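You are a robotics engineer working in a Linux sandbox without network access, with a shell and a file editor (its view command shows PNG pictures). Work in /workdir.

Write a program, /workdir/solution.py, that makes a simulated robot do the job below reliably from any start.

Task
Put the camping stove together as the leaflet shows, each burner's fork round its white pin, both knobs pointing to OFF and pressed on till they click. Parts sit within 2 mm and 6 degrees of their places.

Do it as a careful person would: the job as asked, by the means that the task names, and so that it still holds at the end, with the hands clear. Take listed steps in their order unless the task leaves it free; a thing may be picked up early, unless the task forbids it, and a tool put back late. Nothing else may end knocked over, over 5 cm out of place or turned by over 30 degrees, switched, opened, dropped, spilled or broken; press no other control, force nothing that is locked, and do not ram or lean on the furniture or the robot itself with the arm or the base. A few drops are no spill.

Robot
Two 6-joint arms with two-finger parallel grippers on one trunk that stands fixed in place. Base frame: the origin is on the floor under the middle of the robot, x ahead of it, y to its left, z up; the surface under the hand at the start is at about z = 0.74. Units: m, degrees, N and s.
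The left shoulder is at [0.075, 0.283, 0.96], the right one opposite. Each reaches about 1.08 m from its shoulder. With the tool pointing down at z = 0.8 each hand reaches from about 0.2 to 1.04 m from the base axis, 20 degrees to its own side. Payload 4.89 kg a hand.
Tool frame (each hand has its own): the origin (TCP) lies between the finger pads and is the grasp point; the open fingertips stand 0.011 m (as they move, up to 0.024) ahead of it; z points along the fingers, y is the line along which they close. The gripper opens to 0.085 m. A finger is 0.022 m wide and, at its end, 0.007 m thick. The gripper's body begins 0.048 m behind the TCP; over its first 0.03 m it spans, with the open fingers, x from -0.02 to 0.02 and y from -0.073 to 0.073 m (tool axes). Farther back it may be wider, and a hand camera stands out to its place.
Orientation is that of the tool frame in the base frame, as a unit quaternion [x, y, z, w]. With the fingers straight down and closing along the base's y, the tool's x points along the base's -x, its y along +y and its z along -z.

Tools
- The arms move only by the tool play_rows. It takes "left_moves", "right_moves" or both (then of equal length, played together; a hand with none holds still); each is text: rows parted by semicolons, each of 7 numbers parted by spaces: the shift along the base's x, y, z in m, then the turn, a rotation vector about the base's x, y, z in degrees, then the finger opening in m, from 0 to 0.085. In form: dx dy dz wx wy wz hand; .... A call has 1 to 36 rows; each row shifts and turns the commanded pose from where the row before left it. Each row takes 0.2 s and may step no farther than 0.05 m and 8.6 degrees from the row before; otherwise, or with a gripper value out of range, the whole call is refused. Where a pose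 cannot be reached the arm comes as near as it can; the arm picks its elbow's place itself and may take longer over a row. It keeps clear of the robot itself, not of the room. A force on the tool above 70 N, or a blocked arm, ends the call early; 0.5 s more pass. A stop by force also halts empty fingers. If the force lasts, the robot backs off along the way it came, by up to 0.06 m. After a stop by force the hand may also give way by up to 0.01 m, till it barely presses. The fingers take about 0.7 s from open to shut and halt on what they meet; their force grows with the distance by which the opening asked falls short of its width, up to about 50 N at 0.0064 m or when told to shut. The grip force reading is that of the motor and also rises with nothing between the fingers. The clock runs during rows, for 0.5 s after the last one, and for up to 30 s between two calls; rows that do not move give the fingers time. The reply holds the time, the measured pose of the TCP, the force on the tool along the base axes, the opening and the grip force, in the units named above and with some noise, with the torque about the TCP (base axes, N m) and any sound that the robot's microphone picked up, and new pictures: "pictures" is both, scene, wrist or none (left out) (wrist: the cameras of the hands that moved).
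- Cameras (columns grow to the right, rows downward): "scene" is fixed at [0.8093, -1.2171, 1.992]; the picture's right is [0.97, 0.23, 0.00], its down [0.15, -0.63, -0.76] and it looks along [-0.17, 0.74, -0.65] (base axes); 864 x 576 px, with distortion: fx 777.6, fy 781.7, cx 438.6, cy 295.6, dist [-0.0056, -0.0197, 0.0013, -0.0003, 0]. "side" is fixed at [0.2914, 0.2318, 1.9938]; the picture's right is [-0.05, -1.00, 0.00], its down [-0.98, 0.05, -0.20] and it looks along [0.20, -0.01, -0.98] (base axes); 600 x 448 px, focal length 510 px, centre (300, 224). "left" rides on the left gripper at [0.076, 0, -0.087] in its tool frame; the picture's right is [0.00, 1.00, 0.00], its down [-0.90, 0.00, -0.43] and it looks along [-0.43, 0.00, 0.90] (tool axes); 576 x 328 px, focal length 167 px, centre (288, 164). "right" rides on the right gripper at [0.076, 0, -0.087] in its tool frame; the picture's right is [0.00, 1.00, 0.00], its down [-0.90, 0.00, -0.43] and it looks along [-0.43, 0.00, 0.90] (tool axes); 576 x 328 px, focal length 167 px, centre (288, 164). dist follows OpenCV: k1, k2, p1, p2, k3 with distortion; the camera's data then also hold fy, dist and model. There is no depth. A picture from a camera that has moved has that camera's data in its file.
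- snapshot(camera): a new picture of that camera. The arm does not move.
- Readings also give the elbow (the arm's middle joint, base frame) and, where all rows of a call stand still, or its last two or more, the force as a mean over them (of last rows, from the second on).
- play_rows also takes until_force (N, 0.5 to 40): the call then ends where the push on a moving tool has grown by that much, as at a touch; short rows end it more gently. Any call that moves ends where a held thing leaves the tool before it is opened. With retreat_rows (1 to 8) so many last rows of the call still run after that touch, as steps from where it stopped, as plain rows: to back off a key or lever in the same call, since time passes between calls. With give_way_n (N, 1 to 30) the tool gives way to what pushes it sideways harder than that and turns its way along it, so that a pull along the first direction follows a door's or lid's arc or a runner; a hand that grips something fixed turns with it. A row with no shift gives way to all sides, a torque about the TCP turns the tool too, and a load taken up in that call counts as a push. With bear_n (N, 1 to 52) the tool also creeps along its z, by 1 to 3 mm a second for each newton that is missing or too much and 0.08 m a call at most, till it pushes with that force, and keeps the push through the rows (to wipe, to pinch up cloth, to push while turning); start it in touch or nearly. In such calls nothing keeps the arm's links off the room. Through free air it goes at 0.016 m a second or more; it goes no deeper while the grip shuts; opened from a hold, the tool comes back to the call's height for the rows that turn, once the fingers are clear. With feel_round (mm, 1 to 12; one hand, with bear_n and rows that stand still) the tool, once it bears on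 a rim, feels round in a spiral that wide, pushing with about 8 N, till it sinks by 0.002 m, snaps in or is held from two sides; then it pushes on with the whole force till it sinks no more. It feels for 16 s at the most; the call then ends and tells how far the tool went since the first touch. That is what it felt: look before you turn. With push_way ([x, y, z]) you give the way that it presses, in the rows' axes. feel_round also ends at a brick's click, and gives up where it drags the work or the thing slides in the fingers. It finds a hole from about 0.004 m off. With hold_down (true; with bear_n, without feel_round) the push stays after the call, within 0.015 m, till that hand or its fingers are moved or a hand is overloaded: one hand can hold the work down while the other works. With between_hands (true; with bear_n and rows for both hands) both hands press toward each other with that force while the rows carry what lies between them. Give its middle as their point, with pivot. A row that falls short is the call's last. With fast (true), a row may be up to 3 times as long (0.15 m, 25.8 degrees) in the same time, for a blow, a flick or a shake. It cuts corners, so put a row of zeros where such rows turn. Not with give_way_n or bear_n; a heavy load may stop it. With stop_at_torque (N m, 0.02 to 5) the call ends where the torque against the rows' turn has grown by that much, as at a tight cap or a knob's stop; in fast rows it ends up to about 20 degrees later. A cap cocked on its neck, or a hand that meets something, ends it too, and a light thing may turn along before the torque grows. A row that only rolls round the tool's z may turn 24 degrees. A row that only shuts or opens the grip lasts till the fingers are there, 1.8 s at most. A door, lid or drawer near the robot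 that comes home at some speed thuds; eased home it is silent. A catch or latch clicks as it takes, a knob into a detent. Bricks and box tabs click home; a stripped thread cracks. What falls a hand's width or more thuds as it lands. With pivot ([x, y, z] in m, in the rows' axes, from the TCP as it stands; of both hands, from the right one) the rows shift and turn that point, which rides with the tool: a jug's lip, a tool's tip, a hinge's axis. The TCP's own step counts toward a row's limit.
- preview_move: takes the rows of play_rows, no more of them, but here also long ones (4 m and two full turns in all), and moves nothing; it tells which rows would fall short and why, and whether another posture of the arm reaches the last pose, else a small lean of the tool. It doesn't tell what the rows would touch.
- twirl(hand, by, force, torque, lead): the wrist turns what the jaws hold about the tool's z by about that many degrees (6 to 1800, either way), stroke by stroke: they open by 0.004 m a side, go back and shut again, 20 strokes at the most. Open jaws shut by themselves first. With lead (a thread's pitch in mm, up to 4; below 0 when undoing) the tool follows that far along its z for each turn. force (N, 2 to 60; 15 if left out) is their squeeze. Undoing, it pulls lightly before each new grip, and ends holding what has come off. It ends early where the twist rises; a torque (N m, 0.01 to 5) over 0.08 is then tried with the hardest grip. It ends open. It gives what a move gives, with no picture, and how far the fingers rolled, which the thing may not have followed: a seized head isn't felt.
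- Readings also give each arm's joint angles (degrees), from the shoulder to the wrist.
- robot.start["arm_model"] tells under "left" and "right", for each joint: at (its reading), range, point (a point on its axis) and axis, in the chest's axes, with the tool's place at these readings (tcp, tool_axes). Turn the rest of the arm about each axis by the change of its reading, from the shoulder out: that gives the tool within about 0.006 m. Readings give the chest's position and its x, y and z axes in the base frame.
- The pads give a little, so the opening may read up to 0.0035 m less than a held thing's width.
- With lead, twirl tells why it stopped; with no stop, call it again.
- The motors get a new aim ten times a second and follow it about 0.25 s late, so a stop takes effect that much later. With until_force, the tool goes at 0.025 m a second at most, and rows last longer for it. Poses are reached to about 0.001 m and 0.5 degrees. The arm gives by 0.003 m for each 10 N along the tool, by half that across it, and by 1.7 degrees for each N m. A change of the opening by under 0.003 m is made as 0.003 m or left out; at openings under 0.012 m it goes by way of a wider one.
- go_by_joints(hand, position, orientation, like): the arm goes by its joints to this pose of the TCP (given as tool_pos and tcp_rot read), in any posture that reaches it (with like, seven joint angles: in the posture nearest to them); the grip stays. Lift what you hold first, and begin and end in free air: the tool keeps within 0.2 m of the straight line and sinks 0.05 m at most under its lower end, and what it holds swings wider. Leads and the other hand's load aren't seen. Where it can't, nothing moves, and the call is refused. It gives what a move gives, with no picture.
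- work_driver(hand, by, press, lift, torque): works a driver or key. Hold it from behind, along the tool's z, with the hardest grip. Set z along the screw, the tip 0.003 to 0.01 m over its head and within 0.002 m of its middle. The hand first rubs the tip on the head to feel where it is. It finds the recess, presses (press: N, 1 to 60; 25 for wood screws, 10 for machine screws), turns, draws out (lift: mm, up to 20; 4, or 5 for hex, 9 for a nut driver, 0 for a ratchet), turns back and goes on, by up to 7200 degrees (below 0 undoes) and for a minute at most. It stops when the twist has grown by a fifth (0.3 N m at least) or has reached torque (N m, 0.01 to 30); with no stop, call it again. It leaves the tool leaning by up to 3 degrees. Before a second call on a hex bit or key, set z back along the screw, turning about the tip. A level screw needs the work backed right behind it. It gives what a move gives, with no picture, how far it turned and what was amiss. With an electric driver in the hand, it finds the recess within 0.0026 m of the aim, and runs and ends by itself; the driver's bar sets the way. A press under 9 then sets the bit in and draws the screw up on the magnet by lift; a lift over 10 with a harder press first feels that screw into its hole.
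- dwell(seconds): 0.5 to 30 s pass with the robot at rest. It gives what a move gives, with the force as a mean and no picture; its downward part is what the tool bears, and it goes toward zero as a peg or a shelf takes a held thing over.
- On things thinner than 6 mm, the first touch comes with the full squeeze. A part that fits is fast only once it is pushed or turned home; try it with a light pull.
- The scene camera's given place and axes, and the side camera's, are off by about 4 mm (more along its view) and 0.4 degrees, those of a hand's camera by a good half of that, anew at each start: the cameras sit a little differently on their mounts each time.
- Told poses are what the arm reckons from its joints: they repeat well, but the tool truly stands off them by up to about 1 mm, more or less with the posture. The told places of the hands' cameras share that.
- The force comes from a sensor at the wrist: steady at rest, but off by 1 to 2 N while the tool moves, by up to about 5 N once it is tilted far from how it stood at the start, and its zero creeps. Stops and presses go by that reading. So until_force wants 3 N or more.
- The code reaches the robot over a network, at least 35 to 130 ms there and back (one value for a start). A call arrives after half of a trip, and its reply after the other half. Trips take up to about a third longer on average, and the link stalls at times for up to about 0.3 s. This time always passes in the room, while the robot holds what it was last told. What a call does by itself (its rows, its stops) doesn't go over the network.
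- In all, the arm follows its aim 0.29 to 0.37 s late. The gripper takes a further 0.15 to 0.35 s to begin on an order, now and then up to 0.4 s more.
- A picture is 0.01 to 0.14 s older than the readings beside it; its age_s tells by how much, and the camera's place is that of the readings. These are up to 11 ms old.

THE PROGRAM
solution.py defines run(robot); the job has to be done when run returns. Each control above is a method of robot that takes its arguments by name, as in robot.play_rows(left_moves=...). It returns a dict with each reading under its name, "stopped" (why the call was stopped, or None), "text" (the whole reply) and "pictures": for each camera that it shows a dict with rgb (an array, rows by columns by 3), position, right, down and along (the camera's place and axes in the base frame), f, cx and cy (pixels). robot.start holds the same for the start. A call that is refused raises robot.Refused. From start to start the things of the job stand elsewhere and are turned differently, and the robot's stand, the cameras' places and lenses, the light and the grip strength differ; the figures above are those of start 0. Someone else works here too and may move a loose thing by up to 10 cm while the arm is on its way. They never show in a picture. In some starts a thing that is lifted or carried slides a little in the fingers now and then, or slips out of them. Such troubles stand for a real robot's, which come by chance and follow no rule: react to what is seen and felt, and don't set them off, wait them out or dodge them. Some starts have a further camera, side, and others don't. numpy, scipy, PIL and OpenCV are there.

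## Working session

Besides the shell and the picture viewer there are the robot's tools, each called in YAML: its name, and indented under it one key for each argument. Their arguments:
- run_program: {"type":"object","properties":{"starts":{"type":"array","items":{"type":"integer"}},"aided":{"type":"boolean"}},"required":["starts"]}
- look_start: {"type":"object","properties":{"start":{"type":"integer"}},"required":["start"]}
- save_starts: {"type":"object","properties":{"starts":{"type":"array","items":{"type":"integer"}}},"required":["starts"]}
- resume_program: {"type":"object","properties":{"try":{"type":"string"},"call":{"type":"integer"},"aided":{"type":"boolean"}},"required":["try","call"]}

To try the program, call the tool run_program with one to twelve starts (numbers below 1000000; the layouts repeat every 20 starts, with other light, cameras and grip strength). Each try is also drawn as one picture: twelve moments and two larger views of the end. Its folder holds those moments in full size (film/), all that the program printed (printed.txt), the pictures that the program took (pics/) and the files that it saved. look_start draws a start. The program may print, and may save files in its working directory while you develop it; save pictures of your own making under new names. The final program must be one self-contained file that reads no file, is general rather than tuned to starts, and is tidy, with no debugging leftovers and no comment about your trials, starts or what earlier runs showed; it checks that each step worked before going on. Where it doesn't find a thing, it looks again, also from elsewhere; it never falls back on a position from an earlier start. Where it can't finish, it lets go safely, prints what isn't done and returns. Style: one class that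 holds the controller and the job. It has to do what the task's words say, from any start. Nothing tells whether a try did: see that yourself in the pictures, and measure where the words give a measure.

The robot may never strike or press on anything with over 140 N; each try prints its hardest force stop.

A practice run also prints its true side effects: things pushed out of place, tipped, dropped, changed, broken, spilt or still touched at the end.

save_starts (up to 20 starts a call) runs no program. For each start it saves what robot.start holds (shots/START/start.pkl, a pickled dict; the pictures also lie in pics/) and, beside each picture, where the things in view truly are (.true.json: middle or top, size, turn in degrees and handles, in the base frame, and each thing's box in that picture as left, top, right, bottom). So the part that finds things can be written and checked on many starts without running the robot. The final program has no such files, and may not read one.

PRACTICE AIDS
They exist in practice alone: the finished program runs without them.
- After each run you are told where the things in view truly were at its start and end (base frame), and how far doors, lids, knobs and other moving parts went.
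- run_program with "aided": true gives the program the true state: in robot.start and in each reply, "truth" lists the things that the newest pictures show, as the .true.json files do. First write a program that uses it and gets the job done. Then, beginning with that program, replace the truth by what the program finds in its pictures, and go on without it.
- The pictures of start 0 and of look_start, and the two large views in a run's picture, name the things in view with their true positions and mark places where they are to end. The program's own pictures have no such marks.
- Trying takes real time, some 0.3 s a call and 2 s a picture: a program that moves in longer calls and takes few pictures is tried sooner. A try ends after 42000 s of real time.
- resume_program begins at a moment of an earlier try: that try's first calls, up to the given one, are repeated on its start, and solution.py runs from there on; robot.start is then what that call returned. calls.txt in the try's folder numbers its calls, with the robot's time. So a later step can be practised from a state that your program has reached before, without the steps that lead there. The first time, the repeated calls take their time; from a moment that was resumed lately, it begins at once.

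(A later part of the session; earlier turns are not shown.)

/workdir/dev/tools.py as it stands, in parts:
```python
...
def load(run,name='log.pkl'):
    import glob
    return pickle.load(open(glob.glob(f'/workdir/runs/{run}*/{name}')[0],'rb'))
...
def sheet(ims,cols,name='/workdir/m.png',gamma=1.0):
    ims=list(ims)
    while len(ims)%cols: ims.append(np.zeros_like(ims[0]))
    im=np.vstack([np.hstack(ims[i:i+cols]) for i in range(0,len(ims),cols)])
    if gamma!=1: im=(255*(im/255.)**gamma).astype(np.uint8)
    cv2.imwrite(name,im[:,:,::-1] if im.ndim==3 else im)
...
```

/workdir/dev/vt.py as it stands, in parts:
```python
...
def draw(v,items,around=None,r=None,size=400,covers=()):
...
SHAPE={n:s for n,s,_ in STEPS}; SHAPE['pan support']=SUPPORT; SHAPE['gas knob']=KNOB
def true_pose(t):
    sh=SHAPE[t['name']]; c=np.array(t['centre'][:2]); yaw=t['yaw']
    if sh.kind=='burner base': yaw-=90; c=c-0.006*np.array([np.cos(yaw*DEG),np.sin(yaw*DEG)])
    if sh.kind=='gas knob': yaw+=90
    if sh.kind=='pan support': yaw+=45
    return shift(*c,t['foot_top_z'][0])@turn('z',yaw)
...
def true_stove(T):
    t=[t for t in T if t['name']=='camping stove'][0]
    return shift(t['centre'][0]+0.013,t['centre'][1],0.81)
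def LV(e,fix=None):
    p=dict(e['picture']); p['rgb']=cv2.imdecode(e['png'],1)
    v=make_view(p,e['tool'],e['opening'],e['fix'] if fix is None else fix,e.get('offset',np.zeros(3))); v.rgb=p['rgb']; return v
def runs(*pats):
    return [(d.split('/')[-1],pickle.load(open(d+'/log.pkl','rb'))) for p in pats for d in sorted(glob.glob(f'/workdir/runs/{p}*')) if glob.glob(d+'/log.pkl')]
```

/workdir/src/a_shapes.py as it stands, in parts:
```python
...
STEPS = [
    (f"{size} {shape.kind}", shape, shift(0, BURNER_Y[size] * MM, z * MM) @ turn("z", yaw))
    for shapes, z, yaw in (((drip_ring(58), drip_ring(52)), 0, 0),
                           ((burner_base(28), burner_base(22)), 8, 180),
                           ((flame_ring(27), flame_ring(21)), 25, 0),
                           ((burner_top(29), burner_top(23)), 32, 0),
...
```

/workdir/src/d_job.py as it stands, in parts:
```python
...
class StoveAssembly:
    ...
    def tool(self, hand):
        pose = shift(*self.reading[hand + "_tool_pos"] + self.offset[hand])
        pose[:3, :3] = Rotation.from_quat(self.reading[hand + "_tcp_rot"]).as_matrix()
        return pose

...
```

```bash
cd /workdir; grep -h -c "" runs/010_start*/printed.txt | head -20; for s in 2 3 4 5 6 7 8 9 10 13 14 16; do echo "--- $s"; grep -E "STOP|LOST|FELL|BAD|SLID|thud|pop|down .* False|pick .* False|SHORT" runs/010_start$s/printed.txt | grep -v "SHORT.*(4[0-9][0-9]\|SHORT.*(5[0-9][0-9].* 8[67]" | cut -c1-190; done
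```

```text
169
201
177
175
174
168
174
197
185
169
168
179
--- 2
  pick #48 v26 False gap 68.0
--- 3
--- 4
  held #27 v19 [ 7.2  0.4 -2.5  0.9 -0.   0. ] m0.25 SLID (581.9 201.6 859.6 y0.6 t1.2)  TRUE [0.589, 0.2, 0.855] y78.0 t4 z0.843
  held #28 v20 [-3.8  0.   7.3 -0.6 -6.7  0.2] m0.36 SLID (594.8 197.1 840.3 y1.6 t5.8)  TRUE [0.594, 0.198, 0.847] y76.0 t2 z0.836
  held #29 v21 [-5.3  0.2  7.8 -1.6  8.1 -0.8] m0.47 SLID (592.4 198.7 841.4 y-1.1 t7.3)  TRUE [0.593, 0.201, 0.854] y76.0 t8 z0.837
--- 5
  held #39 v23 [ 0.4  0.5  6.5  1.  -0.4  0.4] m0.60 SLID (638.1 -1.6 850.4 y14.9 t1.0)  TRUE [0.639, 0.0, 0.86] y-106.0 t1 z0.851
  inspect #43 v24 BAD  TRUE [0.639, 0.0, 0.817] y-106.0 t0 z0.81
   #173 heard thud
   #173 STOP stopped in row 11 (left hand): the held thing left the tool; the commanded pose is now the measured one
  LOST at (636.5 427.7 955.1 y67.0 t0.4)
  FELL #178 v67  TRUE [0.655, 0.501, 0.753] y-10.0 t0 z0.74
   #196 STOP stopped in row 13 (left hand): the held thing left the tool; the commanded pose is now the measured one
  LOST at (579.3 219.4 954.7 y30.1 t0.2)
  FELL #201 v81  TRUE [0.538, 0.145, 0.825] y-90.0 t0 z0.811
--- 6
   #106 heard thud
   #106 STOP stopped in row 6 (left hand): the held thing left the tool; the commanded pose is now the measured one
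  LOST at (417.0 205.8 922.5 y-0.2 t0.6)
  FELL #111 v47  TRUE [0.364, 0.152, 0.747] y-32.0 t0 z0.74
  held #170 v70 [-0.2 -0.  -0.1 -0.2 -2.3  0.1] m0.75 SLID (540.8 48.2 820.4 y-44.7 t0.8)  TRUE [0.54, 0.049, 0.848] y90.0 t1 z0.82
--- 7
  inspect #43 v24 BAD  TRUE [0.59, 0.151, 0.817] y-179.0 t0 z0.81
--- 8
  inspect #44 v24 BAD  TRUE [0.59, 0.051, 0.817] y-71.0 t0 z0.81
--- 9
  pick #76 v34 False gap 66.4
  down #141 v54 False [1.5 0.3 9.8] [3.4, -0.9, -0.1]
  held #142 v55 [ 2.1 -0.3  2.7  0.5 15.3  0.1] m0.37 SLID (527.2 190.4 832.1 y45.1 t15.3)  TRUE [0.535, 0.196, 0.865] y0.0 t17 z0.81
  inspect #148 v56 BAD  TRUE [0.544, 0.183, 0.836] y12.0 t0 z0.81
--- 10
  held #51 v27 [-0.1 -0.7  5.7 -0.1 -4.1 -0.3] m0.50 SLID (641.7 297.8 838.0 y-179.9 t3.7)  TRUE [0.634, 0.298, 0.852] y-89.0 t2 z0.839
  held #143 v55 [-0.4  0.   0.   0.  -2.5 -0.1] m0.84 SLID (640.3 97.6 828.4 y-45.3 t2.3)  TRUE [0.64, 0.1, 0.855] y180.0 t2 z0.825
   SHORT #163 v59 left (537.4 244.5 880.6 y-0.5 t0.3) (537.4 244.5 891.8 y-0.5 t0.3) []
--- 13
  down #43 v23 False [0.3 1.6 3.6] [0.9, 0.2, -0.5]
  held #44 v24 [-0.5  0.3  4.1  0.8  1.3  0.8] m0.59 SLID (540.2 -3.6 849.2 y-1.0 t1.3)  TRUE [0.54, -0.002, 0.857] y10.0 t2 z0.848
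   #153 STOP stopped in row 4 (right hand): the held thing left the tool; the commanded pose is now the measured one
  LOST at (645.3 -262.5 961.2 y-56.9 t0.3)
  FELL #158 v61  TRUE [0.629, -0.23, 0.766] y-104.0 t0 z0.74
  pick #175 v70 False gap 0.0
   #176 STOP stopped in row 1 (right hand): the held thing left the tool; the commanded pose is now the measured one
--- 14
  held #159 v61 [-0.1  0.1  0.1 -0.4 -2.9 -0.1] m0.71 SLID (643.9 98.4 826.5 y-45.1 t3.1)  TRUE [0.642, 0.099, 0.853] y0.0 t3 z0.822
  held #191 v70 [-0.2 -0.1  5.8  0.3  0.1 -0.4] m0.70 SLID (537.5 154.7 833.3 y1.0 t0.3)  TRUE [0.536, 0.155, 0.848] y-90.0 t0 z0.834
--- 16
  pick #22 v18 False gap 13.7
  held #33 v22 [ 0.3 -0.4  0.6 -1.4 -0.1 -0.2] m0.57 SLID (539.7 248.5 857.7 y-14.7 t1.2)  TRUE [0.539, 0.248, 0.867] y-173.0 t1 z0.859
  held #138 v54 [-1.1 -0.1  0.9 -0.3 -3.4 -0.2] m0.84 SLID (542.6 245.9 825.7 y-44.7 t3.4)  TRUE [0.541, 0.248, 0.853] y-180.0 t3 z0.82
  held #153 v58 [-0.3  0.2  1.2 -0.  -6.6 -0.3] m0.84 SLID (545.3 45.0 824.2 y-44.8 t6.3)  TRUE [0.542, 0.048, 0.851] y-180.0 t6 z0.814
```

```bash
cd /workdir; sed -n 1,110p runs/010_start9/printed.txt | cut -c1-220
```

```text
  stove #0 v0 (539.8 101.8 810.6 y-0.2 t0.4) m0.50 s1.00
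  stove #0 v0 (539.8 101.7 810.6 y-0.2 t0.4) m0.50 s1.00
  stove #0 v0 (495.1 100.0 816.4 y179.8 t0.7) m0.17 s1.00
  stove #0 v0 (497.8 103.2 811.3 y179.8 t1.0) m0.17 s1.00
  stove #2 v1 (540.2 101.8 811.3 y-0.1 t0.4) m0.59 s0.85
  stove #2 v1 (540.2 101.7 811.2 y-0.2 t0.4) m0.59 s0.85
  stove #2 v1 (498.3 109.6 818.7 y179.9 t0.3) m0.14 s0.92
  stove #2 v1 (506.5 102.1 811.2 y178.8 t0.7) m0.11 s0.88
  stove #3 v2 (541.3 101.3 809.5 y-0.2 t0.4) m0.67 s0.66
  stove #4 v3 (536.4 97.7 807.9 y0.2 t0.4) m0.57 s0.87
  stove #5 v4 (539.1 99.4 809.0 y0.0 t0.3) m0.55 s0.99
  stove #6 v5 (538.8 99.3 807.5 y-0.0 t0.8) m0.60 s0.78
 calibrated left [-2.3 -2.1  1.6  0.1 -0.  -0.3] [0. 0. 0.] (538.9 99.3 808.3 y0.1 t0.0)
  scan #7 v6 Ltop 0.94 (439 380 y0); Stop 0.92 (330 161 y-0); Lflame 0.82 (329 -4 y0); Sflame 0.71 (328 261 y0); Lbase 0.54 (312 357 y111)
  scan #8 v7 Ltop 0.96 (439 380 y0); Sflame 0.83 (328 260 y-0); Sdrip 0.66 (456 621 y0); Lbase 0.58 (312 357 y110); knob 0.53 (356 475 y90); support 0.51 (615 404 y51)
  scan #9 v8 Ltop 0.96 (439 380 y0); support 0.76 (615 403 y141); Sdrip 0.66 (456 621 y0); knob 0.53 (356 475 y90)
  stove #11 v9 (541.1 100.4 807.9 y0.1 t0.3) m0.62 s0.84
  stove #11 v9 (541.1 100.4 807.9 y0.1 t0.3) m0.62 s0.84
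  stove #11 v9 (498.8 98.2 808.1 y-180.0 t0.7) m0.15 s0.90
  stove #11 v9 (497.5 101.3 808.6 y-179.4 t0.4) m0.12 s0.89
  stove #12 v10 (540.1 100.1 807.3 y0.1 t0.1) m0.61 s0.65
  stove #13 v11 (538.8 100.2 809.5 y0.1 t0.2) m0.56 s0.71
  stove #14 v12 (539.7 100.5 809.8 y0.2 t0.0) m0.54 s0.99
  stove #15 v13 (539.6 100.3 809.5 y0.1 t0.4) m0.62 s0.82
 calibrated right [-0.2 -0.  -2.9  0.2  0.  -0.1] [-0.5 -0.9 -1.7] (538.9 99.3 808.3 y0.1 t0.0)
  scan #16 v14 Stop 0.95 (330 161 y0); Lflame 0.86 (329 -5 y0); Sbase 0.62 (344 -152 y90); support 0.33 (547 -213 y39)
  scan #17 v15 Ldrip 0.73 (367 -344 y0); support 0.73 (546 -213 y39); knob 0.73 (521 -392 y-72); Sbase 0.58 (343 -152 y90)
  scan #18 v16 support 0.76 (546 -214 y39); Ldrip 0.73 (367 -344 y0); knob 0.65 (521 -393 y90); Sbase 0.58 (343 -152 y90)
== large drip ring #18 v16 t=81
  plan #19 v16 right cost 6.2 take (383.1 -404.6 767.1 y15.0 t21.0) put yaw -15
  scan #20 v17 support 0.76 (546 -214 y39); Ldrip 0.72 (367 -345 y0); Sbase 0.69 (344 -152 y91); knob 0.67 (522 -392 y96)
  close #21 v18 (366.1 -343.7 737.6 y0.0 t0.0) score 0.76  TRUE [0.367, -0.343, 0.747] y139.0 t0 z0.74
  pick #25 v18 True gap 4.0
  held #26 v19 [ 0.2 -0.3 -0.1 -0.1 -0.  -0.1] m0.52  (539.3 198.8 856.6 y-15.3 t0.5)  TRUE [0.54, 0.199, 0.867] y109.0 t1 z0.858
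  follow #26 v19 (539.2 99.3 808.5 y0.3 t0.0)
  down #30 v19 True [ 0.6  0.5 -1.2] [1.1, 1.3, 0.7]
  place #30 v19 True gap 4.0 (523.7 139.8 836.1 y-14.5 t21.0)
  follow #32 v20 (539.2 99.4 808.6 y0.3 t0.0)
  inspect #32 v20 [-0.4  0.4 -0.1 -0.3  1.3  0. ]  TRUE [0.539, 0.2, 0.817] y110.0 t0 z0.81
== small drip ring #32 v20 t=110
  plan #34 v20 left cost 6.0 take (455.5 677.2 767.2 y0.0 t21.0) put yaw 0
  scan #35 v21 knob 0.70 (357 474 y-99); Sdrip 0.67 (456 620 y0)
  close #36 v22 (456.5 620.8 738.1 y0.0 t0.1) score 0.65  TRUE [0.457, 0.621, 0.747] y-122.0 t0 z0.74
  pick #40 v22 True gap 4.0
  held #41 v23 [ 0.5 -0.5 -0.2  0.1  0.   0.1] m0.51  (539.6 -0.1 856.6 y0.2 t0.1)  TRUE [0.54, 0.002, 0.866] y-123.0 t1 z0.858
  follow #41 v23 (538.9 99.2 808.8 y-0.0 t0.0)
  down #43 v23 True [ 0.6 -0.7 -0.5] [0.4, 0.5, -0.2]
  place #43 v23 True gap 4.0 (540.0 55.4 836.5 y-0.1 t21.2)
  follow #45 v24 (538.9 99.0 808.8 y-0.0 t0.0)
  inspect #45 v24 [ 0.6 -0.8 -2.4 -1.   0.5  0. ]  TRUE [0.539, 0.001, 0.817] y-123.0 t0 z0.81
== large burner base #45 v24 t=142
  plan #46 v24 left cost 2.7 take (316.1 351.4 766.9 y-49.7 t20.0) put yaw 20
  scan #47 v25 Ltop 0.96 (439 380 y0); Stop 0.95 (330 161 y0); Sflame 0.77 (328 261 y0); knob 0.69 (357 476 y78); Lbase 0.64 (312 357 y111)
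  close #48 v26 (312.8 357.7 738.4 y111.1 t0.0) score 0.64  TRUE [0.311, 0.363, 0.751] y-159.0 t0 z0.74
  pick #52 v26 True gap 56.0
  held #53 v27 [ 1.1 -0.1 -0.2 -0.  -0.1  0.1] m0.62  (538.6 198.7 843.0 y179.4 t0.2)  TRUE [0.534, 0.199, 0.856] y-91.0 t0 z0.844
  follow #53 v27 (539.0 99.4 808.6 y0.2 t0.0)
  down #55 v27 True [-0.3 -0.1 -0. ] [0.0, -0.3, 0.9]
  place #55 v27 True gap 56.0 (545.1 201.9 844.9 y20.8 t20.0)
  follow #57 v28 (539.2 99.3 808.8 y0.1 t0.0)
  inspect #57 v28 [ 0.5 -0.2 -0.3 -0.6  0.7 -0. ]  TRUE [0.533, 0.2, 0.829] y-90.0 t0 z0.818
== small burner base #57 v28 t=167
  plan #59 v28 right cost 2.7 take (343.5 -151.7 767.3 y-68.9 t0.0) put yaw 20
  scan #60 v29 Lflame 0.71 (328 -5 y0); Sbase 0.53 (344 -152 y91)
  close #61 v30 (344.1 -151.7 738.4 y90.9 t0.0) score 0.63  TRUE [0.345, -0.145, 0.751] y-179.0 t0 z0.74
  pick #65 v30 True gap 43.6
  held #66 v31 [ 0.1 -0.2  0.1 -0.  -0.  -0.1] m0.53  (539.7 -0.5 842.3 y-179.9 t0.1)  TRUE [0.534, 0.001, 0.855] y-90.0 t0 z0.844
  follow #66 v31 (538.9 98.9 808.6 y0.2 t0.0)
  down #70 v31 True [-0.1  0.4 -0.2] [0.1, 0.2, 0.6]
  place #70 v31 True gap 43.6 (538.9 -0.5 846.1 y19.7 t0.1)
  follow #72 v32 (538.9 98.9 808.7 y0.1 t0.0)
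  inspect #72 v32 [ 0.  -0.5 -0.2 -0.6  1.2  0.3]  TRUE [0.534, 0.0, 0.829] y-90.0 t0 z0.818
== large flame ring #72 v32 t=201
  plan #74 v32 left cost 0.5 take (328.3 -4.7 761.5 y0.0 t0.0) put yaw 0
  scan #75 v33 Stop 0.95 (330 161 y0); Lflame 0.78 (329 -4 y0)
  close #76 v34 (344.1 -8.7 738.2 y0.0 t0.0) score 0.00  TRUE [0.341, -0.094, 0.746] y-108.0 t0 z0.74
  pick #76 v34 False gap 66.4
  plan #77 v34 left cost 0.5 take (328.5 -4.0 761.4 y0.0 t0.0) put yaw 0
  scan #78 v35 Stop 0.96 (330 161 y0); Lflame 0.77 (340 -95 y-0)
  plan #79 v35 left cost 0.5 take (340.4 -94.9 761.5 y-0.0 t0.0) put yaw 0
  scan #80 v36 Lflame 0.77 (340 -95 y0)
  close #81 v37 (340.6 -94.6 738.1 y0.0 t0.0) score 0.76  TRUE [0.341, -0.094, 0.746] y-108.0 t0 z0.74
  pick #85 v37 True gap 52.8
  held #86 v38 [ 0.2  0.   0.2  0.   0.  -0. ] m0.74  (538.2 198.1 854.8 y-0.0 t0.0)  TRUE [0.539, 0.199, 0.863] y-108.0 t0 z0.857
  follow #86 v38 (539.0 99.7 809.2 y0.1 t0.0)
  down #88 v38 True [-0.1 -0.1 -1.1] [0.5, 0.0, 0.8]
  place #88 v38 True gap 52.8 (538.8 199.7 857.3 y0.1 t0.4)
  follow #90 v39 (539.0 99.4 808.9 y0.1 t0.0)
  inspect #90 v39 [ 0.1 -0.2 -1.  -0.2 -0.4 -0. ]  TRUE [0.539, 0.2, 0.841] y-108.0 t0 z0.835
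== small flame ring #90 v39 t=241
  plan #91 v39 left cost 1.6 take (332.4 261.4 764.8 y-0.0 t10.0) put yaw 0
  scan #92 v40 Ltop 0.96 (439 380 y0); Stop 0.90 (330 161 y0); Sflame 0.79 (328 261 y0)
  close #93 v41 (328.6 261.2 738.3 y0.0 t0.0) score 0.74  TRUE [0.329, 0.262, 0.746] y22.0 t0 z0.74
  pick #97 v41 True gap 41.6
  held #98 v42 [ 0.1 -0.5  0.1 -0.   0.  -0. ] m0.64  (538.8 -1.8 855.1 y0.1 t0.1)  TRUE [0.539, -0.001, 0.864] y22.0 t0 z0.857
  follow #98 v42 (538.6 99.2 808.7 y-0.0 t0.0)
  down #102 v42 True [ 0.  -0.8 -0.5] [0.4, 0.5, 0.8]
  place #102 v42 True gap 41.6 (542.8 -1.1 859.7 y-0.2 t10.1)
  follow #104 v43 (538.7 99.1 808.6 y-0.0 t0.0)
  inspect #104 v43 [ 0.2 -0.5 -1.5  0.3  0.5 -0. ]  TRUE [0.539, -0.001, 0.841] y22.0 t0 z0.835
== large burner top #104 v43 t=266
  plan #105 v43 left cost 2.3 take (439.3 380.2 760.5 y-45.0 t0.0) put yaw -0
  scan #106 v44 Ltop 0.95 (440 380 y-0); support 0.78 (615 403 y51); knob 0.63 (357 475 y77)
  close #107 v45 (439.8 379.9 738.3 y-0.0 t0.0) score 0.95  TRUE [0.44, 0.38, 0.747] y107.0 t0 z0.74
  pick #111 v45 True gap 57.6
  held #112 v46 [ 0.4 -0.5  0.1  0.  -0.   0. ] m0.85  (538.1 198.4 860.7 y0.3 t0.2)  TRUE [0.539, 0.199, 0.87] y152.0 t0 z0.862
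  follow #112 v46 (539.2 99.5 809.3 y0.1 t0.0)
  down #115 v46 True [ 0.2 -0.4 -1.1] [-0.7, 0.4, 1.0]
  place #115 v46 True gap 57.6 (539.5 199.4 862.1 y0.1 t0.4)
  follow #117 v47 (539.0 99.5 808.9 y0.1 t0.0)
```

```bash
cd /workdir; sed -n 110,160p runs/010_start9/printed.txt | cut -c1-220; sed -n 135,150p runs/010_start9/calls.txt | cut -c1-300; cat dev/vt.py
```

```text
  follow #117 v47 (539.0 99.5 808.9 y0.1 t0.0)
  inspect #117 v47 [-0.1 -0.2 -0.7  0.6  0.5  0. ]  TRUE [0.54, 0.2, 0.849] y152.0 t0 z0.842
== small burner top #117 v47 t=291
  plan #118 v47 left cost 2.2 take (330.2 161.1 763.0 y0.0 t0.0) put yaw 0
  scan #119 v48 Stop 0.92 (330 161 y-0)
  close #120 v49 (330.4 161.5 738.3 y-0.0 t0.0) score 0.96  TRUE [0.331, 0.162, 0.747] y135.0 t0 z0.74
  pick #124 v49 True gap 46.0
  held #125 v50 [ 0.1 -0.4  0.   0.  -0.   0. ] m0.64  (538.8 -0.9 861.6 y-0.0 t0.0)  TRUE [0.539, 0.0, 0.871] y135.0 t0 z0.864
  follow #125 v50 (538.7 99.2 808.8 y0.0 t0.0)
  down #127 v50 True [ 0.1 -0.1 -1. ] [-0.1, -0.1, 0.7]
  place #127 v50 True gap 46.0 (538.9 -0.5 865.2 y0.2 t0.4)
  follow #129 v51 (538.5 99.1 808.7 y0.0 t0.0)
  inspect #129 v51 [-0.   0.  -0.3  0.3  0.4  0. ]  TRUE [0.54, 0.0, 0.849] y135.0 t0 z0.842
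== large pan support #129 v51 t=313
  plan #130 v51 left cost 2.4 take (651.3 373.5 800.7 y-39.4 t0.0) put yaw 45
  scan #131 v52 support 0.82 (615 403 y51)
  close #132 v53 (615.3 403.0 739.1 y50.6 t0.1) score 0.82  TRUE [0.616, 0.404, 0.766] y-85.0 t0 z0.74
  pick #136 v53 True gap 4.8
  held #137 v54 [-0.3 -0.1 -0.  -0.   0.   0.1] m0.23  (538.9 197.3 830.5 y45.2 t0.8)  TRUE [0.541, 0.194, 0.862] y2.0 t11 z0.82
  follow #137 v54 (539.2 99.5 809.1 y0.1 t0.0)
  down #141 v54 False [1.5 0.3 9.8] [3.4, -0.9, -0.1]
  held #142 v55 [ 2.1 -0.3  2.7  0.5 15.3  0.1] m0.37 SLID (527.2 190.4 832.1 y45.1 t15.3)  TRUE [0.535, 0.196, 0.865] y0.0 t17 z0.81
  follow #142 v55 (539.0 99.2 809.1 y0.1 t0.0)
  down #146 v55 True [ 0.8 -0.1 -2.4] [1.6, -3.3, 3.9]
  place #146 v55 True gap 6.8 (571.2 230.8 872.1 y45.1 t15.3)
  follow #148 v56 (538.4 99.9 808.3 y-0.1 t0.0)
  inspect #148 v56 BAD  TRUE [0.544, 0.183, 0.836] y12.0 t0 z0.81
== small pan support #148 v56 t=350
  plan #150 v56 right cost 0.8 take (582.4 -184.3 801.1 y39.0 t0.1) put yaw -45
  scan #151 v57 support 0.81 (546 -213 y39); knob 0.73 (521 -392 y89)
  close #152 v58 (546.8 -213.3 738.8 y39.1 t0.1) score 0.82  TRUE [0.547, -0.212, 0.766] y-96.0 t0 z0.74
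  pick #156 v58 True gap 4.8
  held #157 v59 [ 0.3 -0.2  0.1 -0.1  0.  -0.4] m0.80  (537.3 0.5 827.9 y-44.7 t0.1)  TRUE [0.538, 0.001, 0.856] y-180.0 t0 z0.829
  follow #157 v59 (538.6 99.2 808.3 y0.2 t0.0)
  down #161 v59 True [0.4 0.1 0.7] [-0.2, 0.6, -0.3]
  place #161 v59 True gap 4.8 (572.9 -33.7 871.8 y-45.3 t0.6)
  follow #163 v60 (538.4 99.4 808.7 y0.4 t0.0)
  inspect #163 v60 [ 0.3  0.2 -0.2 -0.   0.1 -0.6]  TRUE [0.541, 0.0, 0.836] y180.0 t0 z0.81
== left gas knob #163 v60 t=382
  plan #165 v60 left cost 1.8 take (357.7 479.5 780.6 y77.0 t10.0) put yaw 0
  scan #166 v61 knob 0.65 (357 475 y79)
  close #167 v62 (357.1 475.7 738.3 y78.8 t0.0) score 0.73  TRUE [0.358, 0.476, 0.753] y-12.0 t0 z0.74
  pick #171 v62 True gap 8.8
  held #172 v63 [ 0.  -0.5 -0.   0.   0.1  0. ] m0.76  (436.5 143.2 837.5 y0.4 t0.4)  TRUE [0.437, 0.144, 0.853] y-90.0 t0 z0.839
  follow #172 v63 (538.5 99.6 809.0 y0.1 t0.0)
   #178 ["left joints allow a turn about the tool's z of: [190.0, -150.0]"] [([0.4426, 0.1445, 0.8528], [-3.0, 2.1, 30.5])]
   #179 heard snap
   #179 ["left joints allow a turn about the tool's z of: [190.0, -150.0]", 'heard: snap'] [([0.4424, 0.1447, 0.8519], [-9.5, 6.6, 53.0])]
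  down #179 v63 True [ 1.8 -0.3 -0.4] [-9.5, 6.6, 53.0]
  place #179 v63 True gap 8.8 (442.4 144.7 851.9 y-0.3 t10.3)
   SHORT #181 v63 left (441.4 144.4 872.7 y-0.3 t10.3) (442.6 144.9 891.2 y-0.3 t10.3) []
135 327.7 s play_rows
136 328.8 s play_rows
137 334.1 s play_rows
138 335.6 s play_rows
139 336.7 s play_rows
140 337.8 s play_rows
141 339.0 s play_rows
142 340.7 s play_rows
143 342.3 s play_rows
144 343.3 s play_rows
145 344.4 s play_rows
146 346.0 s play_rows
147 348.7 s play_rows
148 350.2 s play_rows
149 354.7 s play_rows
150 354.8 s preview_move
import sys,glob,pickle,time,json
sys.path.insert(0,'/workdir/dev')
from tools import load,sheet
exec(''.join(open(f).read() for f in sorted(glob.glob('/workdir/src/*.py'))))
np.set_printoptions(precision=2,suppress=True,linewidth=170)
def toolpose(pos,q):
    T=shift(*pos); T[:3,:3]=Rotation.from_quat(q).as_matrix(); return T
def V(p,fix=np.eye(4)):
    v=make_view(p,toolpose(p['tool_pos'],p['tcp_rot']),p['opening'],fix,np.zeros(3)); v.rgb=p['rgb']; return v
def draw(v,items,around=None,r=None,size=400,covers=()):
    if around is None: s=r or 2; M=np.array([[s,0,(s-1)/2],[0,s,(s-1)/2]],float); sz=(int(576*s),int(328*s))
    else:
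        uv=project(v,np.array(around)); z=(np.array(around)-v.camera[:3,3])@v.camera[:3,2]
        s=size/2/(r*v.focal/max(z,0.02)); M=np.array([[s,0,size/2-s*uv[0]],[0,s,size/2-s*uv[1]]]); sz=(size,size)
    im=cv2.warpAffine(np.clip(255*(np.clip(v.image,0,9)/1.35)**0.8,0,255).astype(np.uint8),M,sz,flags=cv2.INTER_CUBIC)
    m=cv2.warpAffine((v.clear<1).astype(np.uint8),M,sz)
    im[cv2.morphologyEx(m,cv2.MORPH_GRADIENT,np.ones((2,2)))>0]=(0,120,255)
    cols=[(0,255,0),(255,0,255),(0,255,255),(255,255,0)]
    for i,(sh,pose) in enumerate(items):
        P=carry(pose,sh.points); seen=in_sight(v,P,[(sh,pose),*covers])
        for q in project(v,P[seen])*s+M[:,2]:
            cv2.circle(im,(int(q[0]*16),int(q[1]*16)),13,cols[i%4],-1,cv2.LINE_AA,4)
    return np.ascontiguousarray(im[::-1,::-1])
def mounts(S): return [(MOUNTS[k],S@shift(0,y*MM,0)) for k,y in BURNER_Y.items()]
def show(d): return np.r_[d[:3]/MM,d[3:]/DEG]
from lay import things
SHAPE={n:s for n,s,_ in STEPS}; SHAPE['pan support']=SUPPORT; SHAPE['gas knob']=KNOB
def true_pose(t):
    sh=SHAPE[t['name']]; c=np.array(t['centre'][:2]); yaw=t['yaw']
    if sh.kind=='burner base': yaw-=90; c=c-0.006*np.array([np.cos(yaw*DEG),np.sin(yaw*DEG)])
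    if sh.kind=='gas knob': yaw+=90
    if sh.kind=='pan support': yaw+=45
    return shift(*c,t['foot_top_z'][0])@turn('z',yaw)
def start_view(i,h):
    s=pickle.load(open(f'/workdir/shots/{i}/start.pkl','rb'))
    v=make_view(s['pictures'][h],toolpose(s[h+'_tool_pos'],s[h+'_tcp_rot']),s[h+'_opening'],np.eye(4),np.zeros(3)); v.rgb=s['pictures'][h]['rgb']; return v
def true_stove(T):
    t=[t for t in T if t['name']=='camping stove'][0]
    return shift(t['centre'][0]+0.013,t['centre'][1],0.81)
def LV(e,fix=None):
    p=dict(e['picture']); p['rgb']=cv2.imdecode(e['png'],1)
    v=make_view(p,e['tool'],e['opening'],e['fix'] if fix is None else fix,e.get('offset',np.zeros(3))); v.rgb=p['rgb']; return v
def runs(*pats):
    return [(d.split('/')[-1],pickle.load(open(d+'/log.pkl','rb'))) for p in pats for d in sorted(glob.glob(f'/workdir/runs/{p}*')) if glob.glob(d+'/log.pkl')]
```

View /workdir/runs/010_start9/film.png

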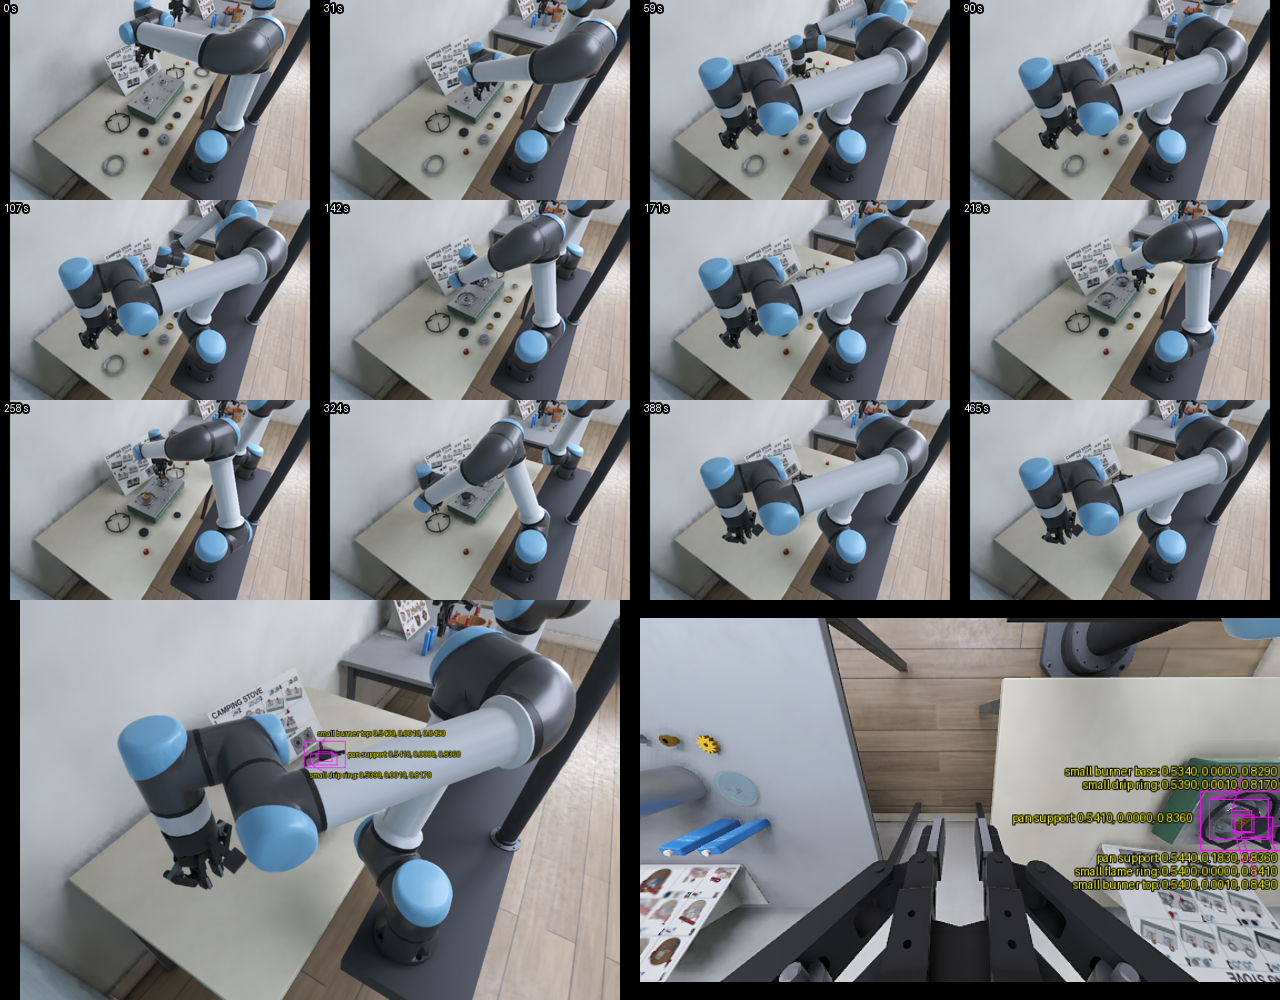

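```bash
cd /workdir; cat > dev/t17.py <<'E'
exec(open('/workdir/dev/vt.py').read())
name,L=runs(sys.argv[1])[0]
ims=[]
for i in map(int,sys.argv[2:]):
    e=L[i]; v=LV(e); items=[]
    if 'held' in e['notes']:
        sh=SHAPE[e['part']]; items=[(sh,v.tool@e['notes']['held'][1])]
    ims.append(draw(v,items,r=1.6))
    print(i,e['ctx'],[(t['name'],t['centre'],t['yaw'],t['tilt']) for t in e['truth'] or [] if 'large' in t['name'] or 'support' in t['name']])
sheet(ims,2)
E
grep -n "def sheet" -A14 dev/tools.py; python3 dev/t17.py 010_start9 53 54 55 56
```

```text
15:def sheet(ims,cols,name='/workdir/m.png',gamma=1.0):
16-    ims=list(ims)
17-    while len(ims)%cols: ims.append(np.zeros_like(ims[0]))
18-    im=np.vstack([np.hstack(ims[i:i+cols]) for i in range(0,len(ims),cols)])
19-    if gamma!=1: im=(255*(im/255.)**gamma).astype(np.uint8)
20-    cv2.imwrite(name,im[:,:,::-1] if im.ndim==3 else im)
21-def rect(p,z,x0,x1,y0,y1,res,interp=cv2.INTER_CUBIC):
22-    """top view: row <-> x (up = +x), col <-> y (left=+y)"""
23-    xs=np.arange(x1,x0,-res); ys=np.arange(y1,y0,-res)
24-    X=np.stack([*np.meshgrid(xs,ys,indexing='ij'),np.full((len(xs),len(ys)),z)],-1)
25-    uv=proj(p,X.reshape(-1,3)).reshape(len(xs),len(ys),2).astype(np.float32)
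26-    uv[((X-p['position'])@p['along'])<0.01]=-10
27-    return cv2.remap(p['rgb'],uv[...,0],uv[...,1],interp)
28-from scipy.spatial.transform import Rotation as Rot
29-from scipy.optimize import least_squares
53 ['install', 'pick'] [('large drip ring', [0.539, 0.2, 0.817], 110.0, 0), ('large burner base', [0.533, 0.2, 0.829], -90.0, 0), ('large flame ring', [0.539, 0.2, 0.841], -108.0, 0), ('large burner top', [0.54, 0.2, 0.849], 152.0, 0), ('pan support', [0.616, 0.404, 0.766], -85.0, 0), ('pan support', [0.547, -0.212, 0.766], -96.0, 0)]
54 ['install', 'place', 'place'] [('large drip ring', [0.54, 0.199, 0.818], 110.0, 0), ('large burner base', [0.536, 0.196, 0.841], -124.0, 40), ('large flame ring', [0.558, 0.156, 0.844], -169.0, 135), ('large burner top', [0.561, 0.151, 0.839], -93.0, 135), ('pan support', [0.541, 0.194, 0.862], 2.0, 11), ('pan support', [0.547, -0.212, 0.766], -96.0, 0)]
55 ['install', 'place', 'place'] [('large drip ring', [0.538, 0.196, 0.82], 109.0, 3), ('large burner base', [0.535, 0.193, 0.843], -131.0, 51), ('large flame ring', [0.55, 0.155, 0.844], -171.0, 127), ('large burner top', [0.552, 0.15, 0.839], -96.0, 127), ('pan support', [0.535, 0.196, 0.865], 0.0, 17), ('pan support', [0.547, -0.212, 0.766], -96.0, 0)]
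56 ['install'] [('large drip ring', [0.541, 0.19, 0.82], 108.0, 3), ('large burner base', [0.534, 0.204, 0.829], -122.0, 0), ('large flame ring', [0.557, 0.151, 0.839], -171.0, 167), ('large burner top', [0.558, 0.149, 0.832], -77.0, 167), ('pan support', [0.544, 0.183, 0.836], 12.0, 0), ('pan support', [0.547, -0.212, 0.766], -96.0, 0)]
```

View /workdir/m.png

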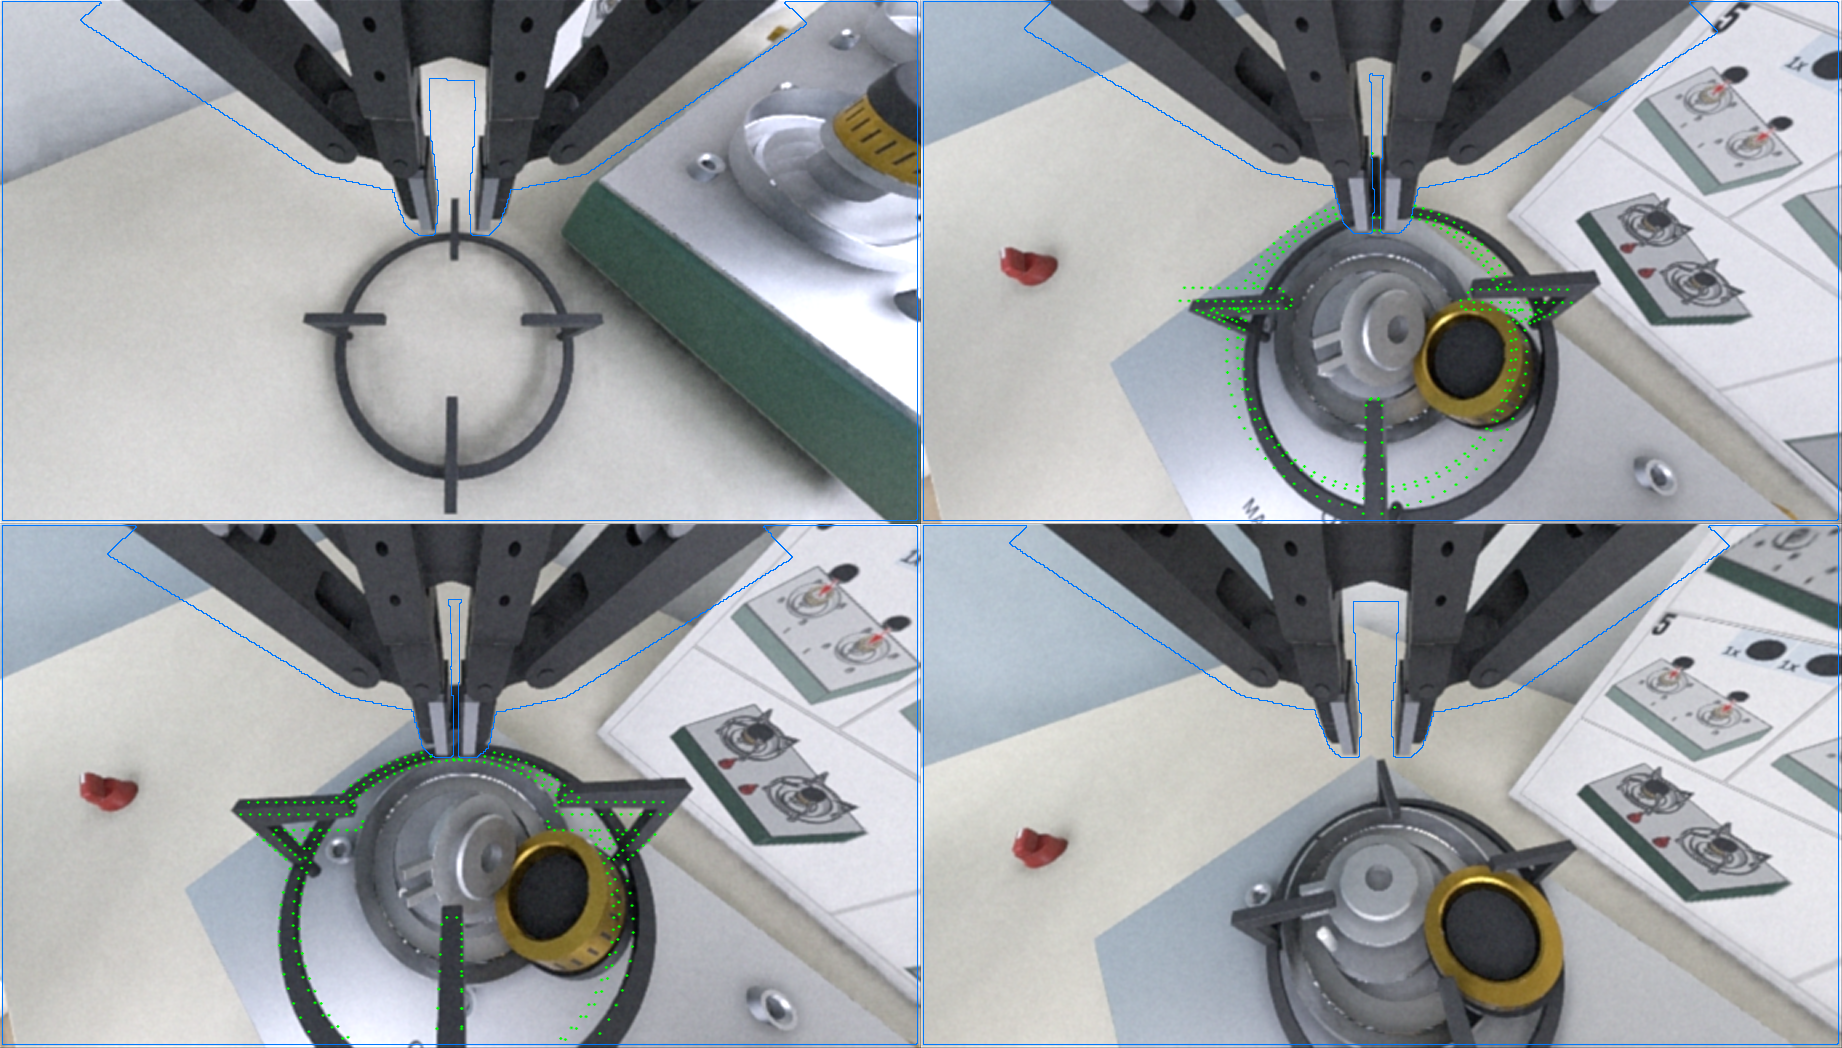

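```bash
cd /workdir; cat > dev/t18.py <<'E'
exec(open('/workdir/dev/vt.py').read())
import re
for name,L in runs(*sys.argv[1:]):
    T0=[t for e in L for t in e['truth'] or [] if t['name']=='camping stove']
    S=true_stove(T0[:1]); 
    print(name,'stove',S[:2,3]*1000, 'end',true_stove(T0[-1:])[:2,3]*1000, T0[-1]['yaw'])
    for n,sh,seat in STEPS[:8]:
        G=(S@seat)[:3,3]; hist=[]
        for i,e in enumerate(L):
            for t in e['truth'] or []:
                if t['name']==n:
                    P=true_pose(t)[:3,3]
                    if np.linalg.norm(P-G)<0.006:
                        d=tuple(np.round((P-G)[:2]*1000).astype(int).tolist())
                        if not hist or hist[-1][1]!=d: hist.append((i,d))
        if hist and max(np.hypot(*h[1]) for h in hist)>1.5: print('   ',n,hist)
E
python3 dev/t18.py 010; grep -A9 -E "== small (flame|burner top)" runs/010_start8/printed.txt | cut -c1-170
```

```text
010_start10 stove [640. 200.] end [640. 200.] -90.0
010_start13 stove [540. 100.] end [540. 100.] -90.0
010_start14 stove [640. 200.] end [640. 200.] -90.0
010_start16 stove [540. 150.] end [540. 150.] -90.0
    large burner top [(47, (0, 0)), (54, (2, -1))]
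010_start2 stove [540.  50.] end [540.  50.] -90.0
010_start3 stove [540. 150.] end [540. 150.] -90.0
    small drip ring [(24, (0, 2))]
010_start4 stove [590. 100.] end [590. 100.] -90.0
    large burner top [(47, (0, 1)), (54, (0, -2))]
010_start5 stove [640. 100.] end [640. 100.] -90.0
010_start6 stove [540. 150.] end [540. 150.] -90.0
010_start7 stove [590. 250.] end [590. 250.] -90.0
010_start8 stove [590. 150.] end [590. 150.] -90.0
    small burner top [(48, (-1, 0)), (55, (-2, 2))]
010_start9 stove [540. 100.] end [540. 100.] -90.0
    large drip ring [(20, (-1, 0)), (54, (0, -1)), (55, (-2, -4))]
== small flame ring #83 v36 t=228
  plan #84 v36 left cost 0.7 take (409.2 293.1 763.9 y0.0 t0.0) put yaw 0
  scan #85 v37 Ltop 0.86 (393 171 y-0); Sflame 0.75 (409 293 y0); Ltop 0.42 (272 171 y-0)
  close #86 v38 (409.3 293.0 738.4 y0.0 t0.0) score 0.71  TRUE [0.41, 0.293, 0.746] y57.0 t0 z0.74
  pick #90 v38 True gap 42.0
  held #91 v39 [-0.1  0.2  0.1  0.   0.   0. ] m0.69  (589.2 51.6 855.5 y-0.0 t0.5)  TRUE [0.59, 0.051, 0.864] y57.0 t0 z0.857
  follow #91 v39 (588.7 150.4 809.2 y-0.0 t0.0)
  down #93 v39 True [ 0.7 -0.7 -1.2] [-0.2, 0.0, 1.0]
  place #93 v39 True gap 42.0 (589.3 49.5 859.1 y0.3 t0.5)
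  follow #95 v40 (589.0 150.3 809.1 y-0.0 t0.0)
--
== small burner top #108 v44 t=274
  plan #109 v44 left cost 2.1 take (406.1 84.0 763.2 y0.0 t0.0) put yaw 0
  scan #110 v45 Stop 0.91 (406 84 y-0); Ltop 0.42 (272 171 y-0)
  close #111 v46 (406.1 84.1 738.5 y0.0 t0.0) score 0.95  TRUE [0.407, 0.084, 0.747] y29.0 t0 z0.74
  pick #115 v46 True gap 45.5
  held #116 v47 [-0.1  0.5  0.  -0.  -0.   0. ] m0.75  (589.3 50.9 860.4 y-0.0 t0.3)  TRUE [0.59, 0.051, 0.869] y30.0 t0 z0.862
  follow #116 v47 (589.0 150.5 809.2 y0.0 t0.0)
  down #120 v47 True [-0.5  0.1 -0.9] [0.1, 0.2, 0.5]
  place #120 v47 True gap 45.5 (589.4 50.0 865.0 y-0.1 t0.3)
  follow #122 v48 (588.7 150.3 809.1 y-0.0 t0.0)
```

```bash
cd /workdir; python3 - <<'E'
import pickle
L=pickle.load(open('runs/010_start8/log.pkl','rb'))
for t in L[-1]['truth']: print(t)
E
ls runs/010_start8; ls runs/010_start8/film | head -20
```

```text
{'name': 'large drip ring', 'centre': [0.589, 0.251, 0.817], 'size': [0.116, 0.116, 0.015], 'yaw': 80.0, 'tilt': 0, 'foot_top_z': [0.81, 0.825]}
{'name': 'large burner base', 'centre': [0.583, 0.25, 0.829], 'size': [0.056, 0.068, 0.023], 'yaw': -90.0, 'tilt': 0, 'foot_top_z': [0.818, 0.841]}
{'name': 'large flame ring', 'centre': [0.589, 0.25, 0.841], 'size': [0.054, 0.054, 0.013], 'yaw': -36.0, 'tilt': 0, 'foot_top_z': [0.835, 0.848]}
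{'name': 'large burner top', 'centre': [0.589, 0.251, 0.849], 'size': [0.058, 0.058, 0.014], 'yaw': -25.0, 'tilt': 0, 'foot_top_z': [0.842, 0.856]}
{'name': 'pan support', 'centre': [0.59, 0.25, 0.836], 'size': [0.145, 0.145, 0.053], 'yaw': 0.0, 'tilt': 0, 'foot_top_z': [0.81, 0.863]}
{'name': 'small drip ring', 'centre': [0.59, 0.051, 0.817], 'size': [0.104, 0.104, 0.015], 'yaw': -71.0, 'tilt': 0, 'foot_top_z': [0.81, 0.825]}
{'name': 'small burner base', 'centre': [0.583, 0.05, 0.829], 'size': [0.044, 0.056, 0.023], 'yaw': -90.0, 'tilt': 0, 'foot_top_z': [0.818, 0.841]}
{'name': 'small flame ring', 'centre': [0.589, 0.051, 0.841], 'size': [0.042, 0.042, 0.013], 'yaw': 57.0, 'tilt': 0, 'foot_top_z': [0.835, 0.848]}
{'name': 'small burner top', 'centre': [0.588, 0.052, 0.849], 'size': [0.046, 0.046, 0.014], 'yaw': 30.0, 'tilt': 0, 'foot_top_z': [0.842, 0.856]}
{'name': 'pan support', 'centre': [0.59, 0.051, 0.836], 'size': [0.145, 0.145, 0.053], 'yaw': 0.0, 'tilt': 0, 'foot_top_z': [0.81, 0.863]}
{'name': 'gas knob', 'centre': [0.488, 0.195, 0.825], 'size': [0.03, 0.03, 0.027], 'yaw': -90.0, 'tilt': 0, 'foot_top_z': [0.811, 0.838]}
{'name': 'gas knob', 'centre': [0.488, 0.105, 0.825], 'size': [0.03, 0.03, 0.027], 'yaw': -90.0, 'tilt': 0, 'foot_top_z': [0.811, 0.838]}
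{'name': 'camping stove', 'centre': [0.577, 0.15, 0.791], 'size': [0.4, 0.232, 0.103], 'yaw': -90.0, 'tilt': 0, 'foot_top_z': [0.74, 0.843]}
{'name': 'leaflet', 'centre': [0.856, 0.183, 0.873], 'size': [0.42, 0.193, 0.265], 'yaw': -87.0, 'tilt': 0, 'foot_top_z': [0.74, 1.005]}
calls.txt
film
film.png
log.pkl
pics
printed.txt
solution.py
00_0s.png
01_32s.png
02_57s.png
03_89s.png
04_108s.png
05_139s.png
06_166s.png
07_212s.png
08_250s.png
09_309s.png
10_367s.png
11_438s.png
```

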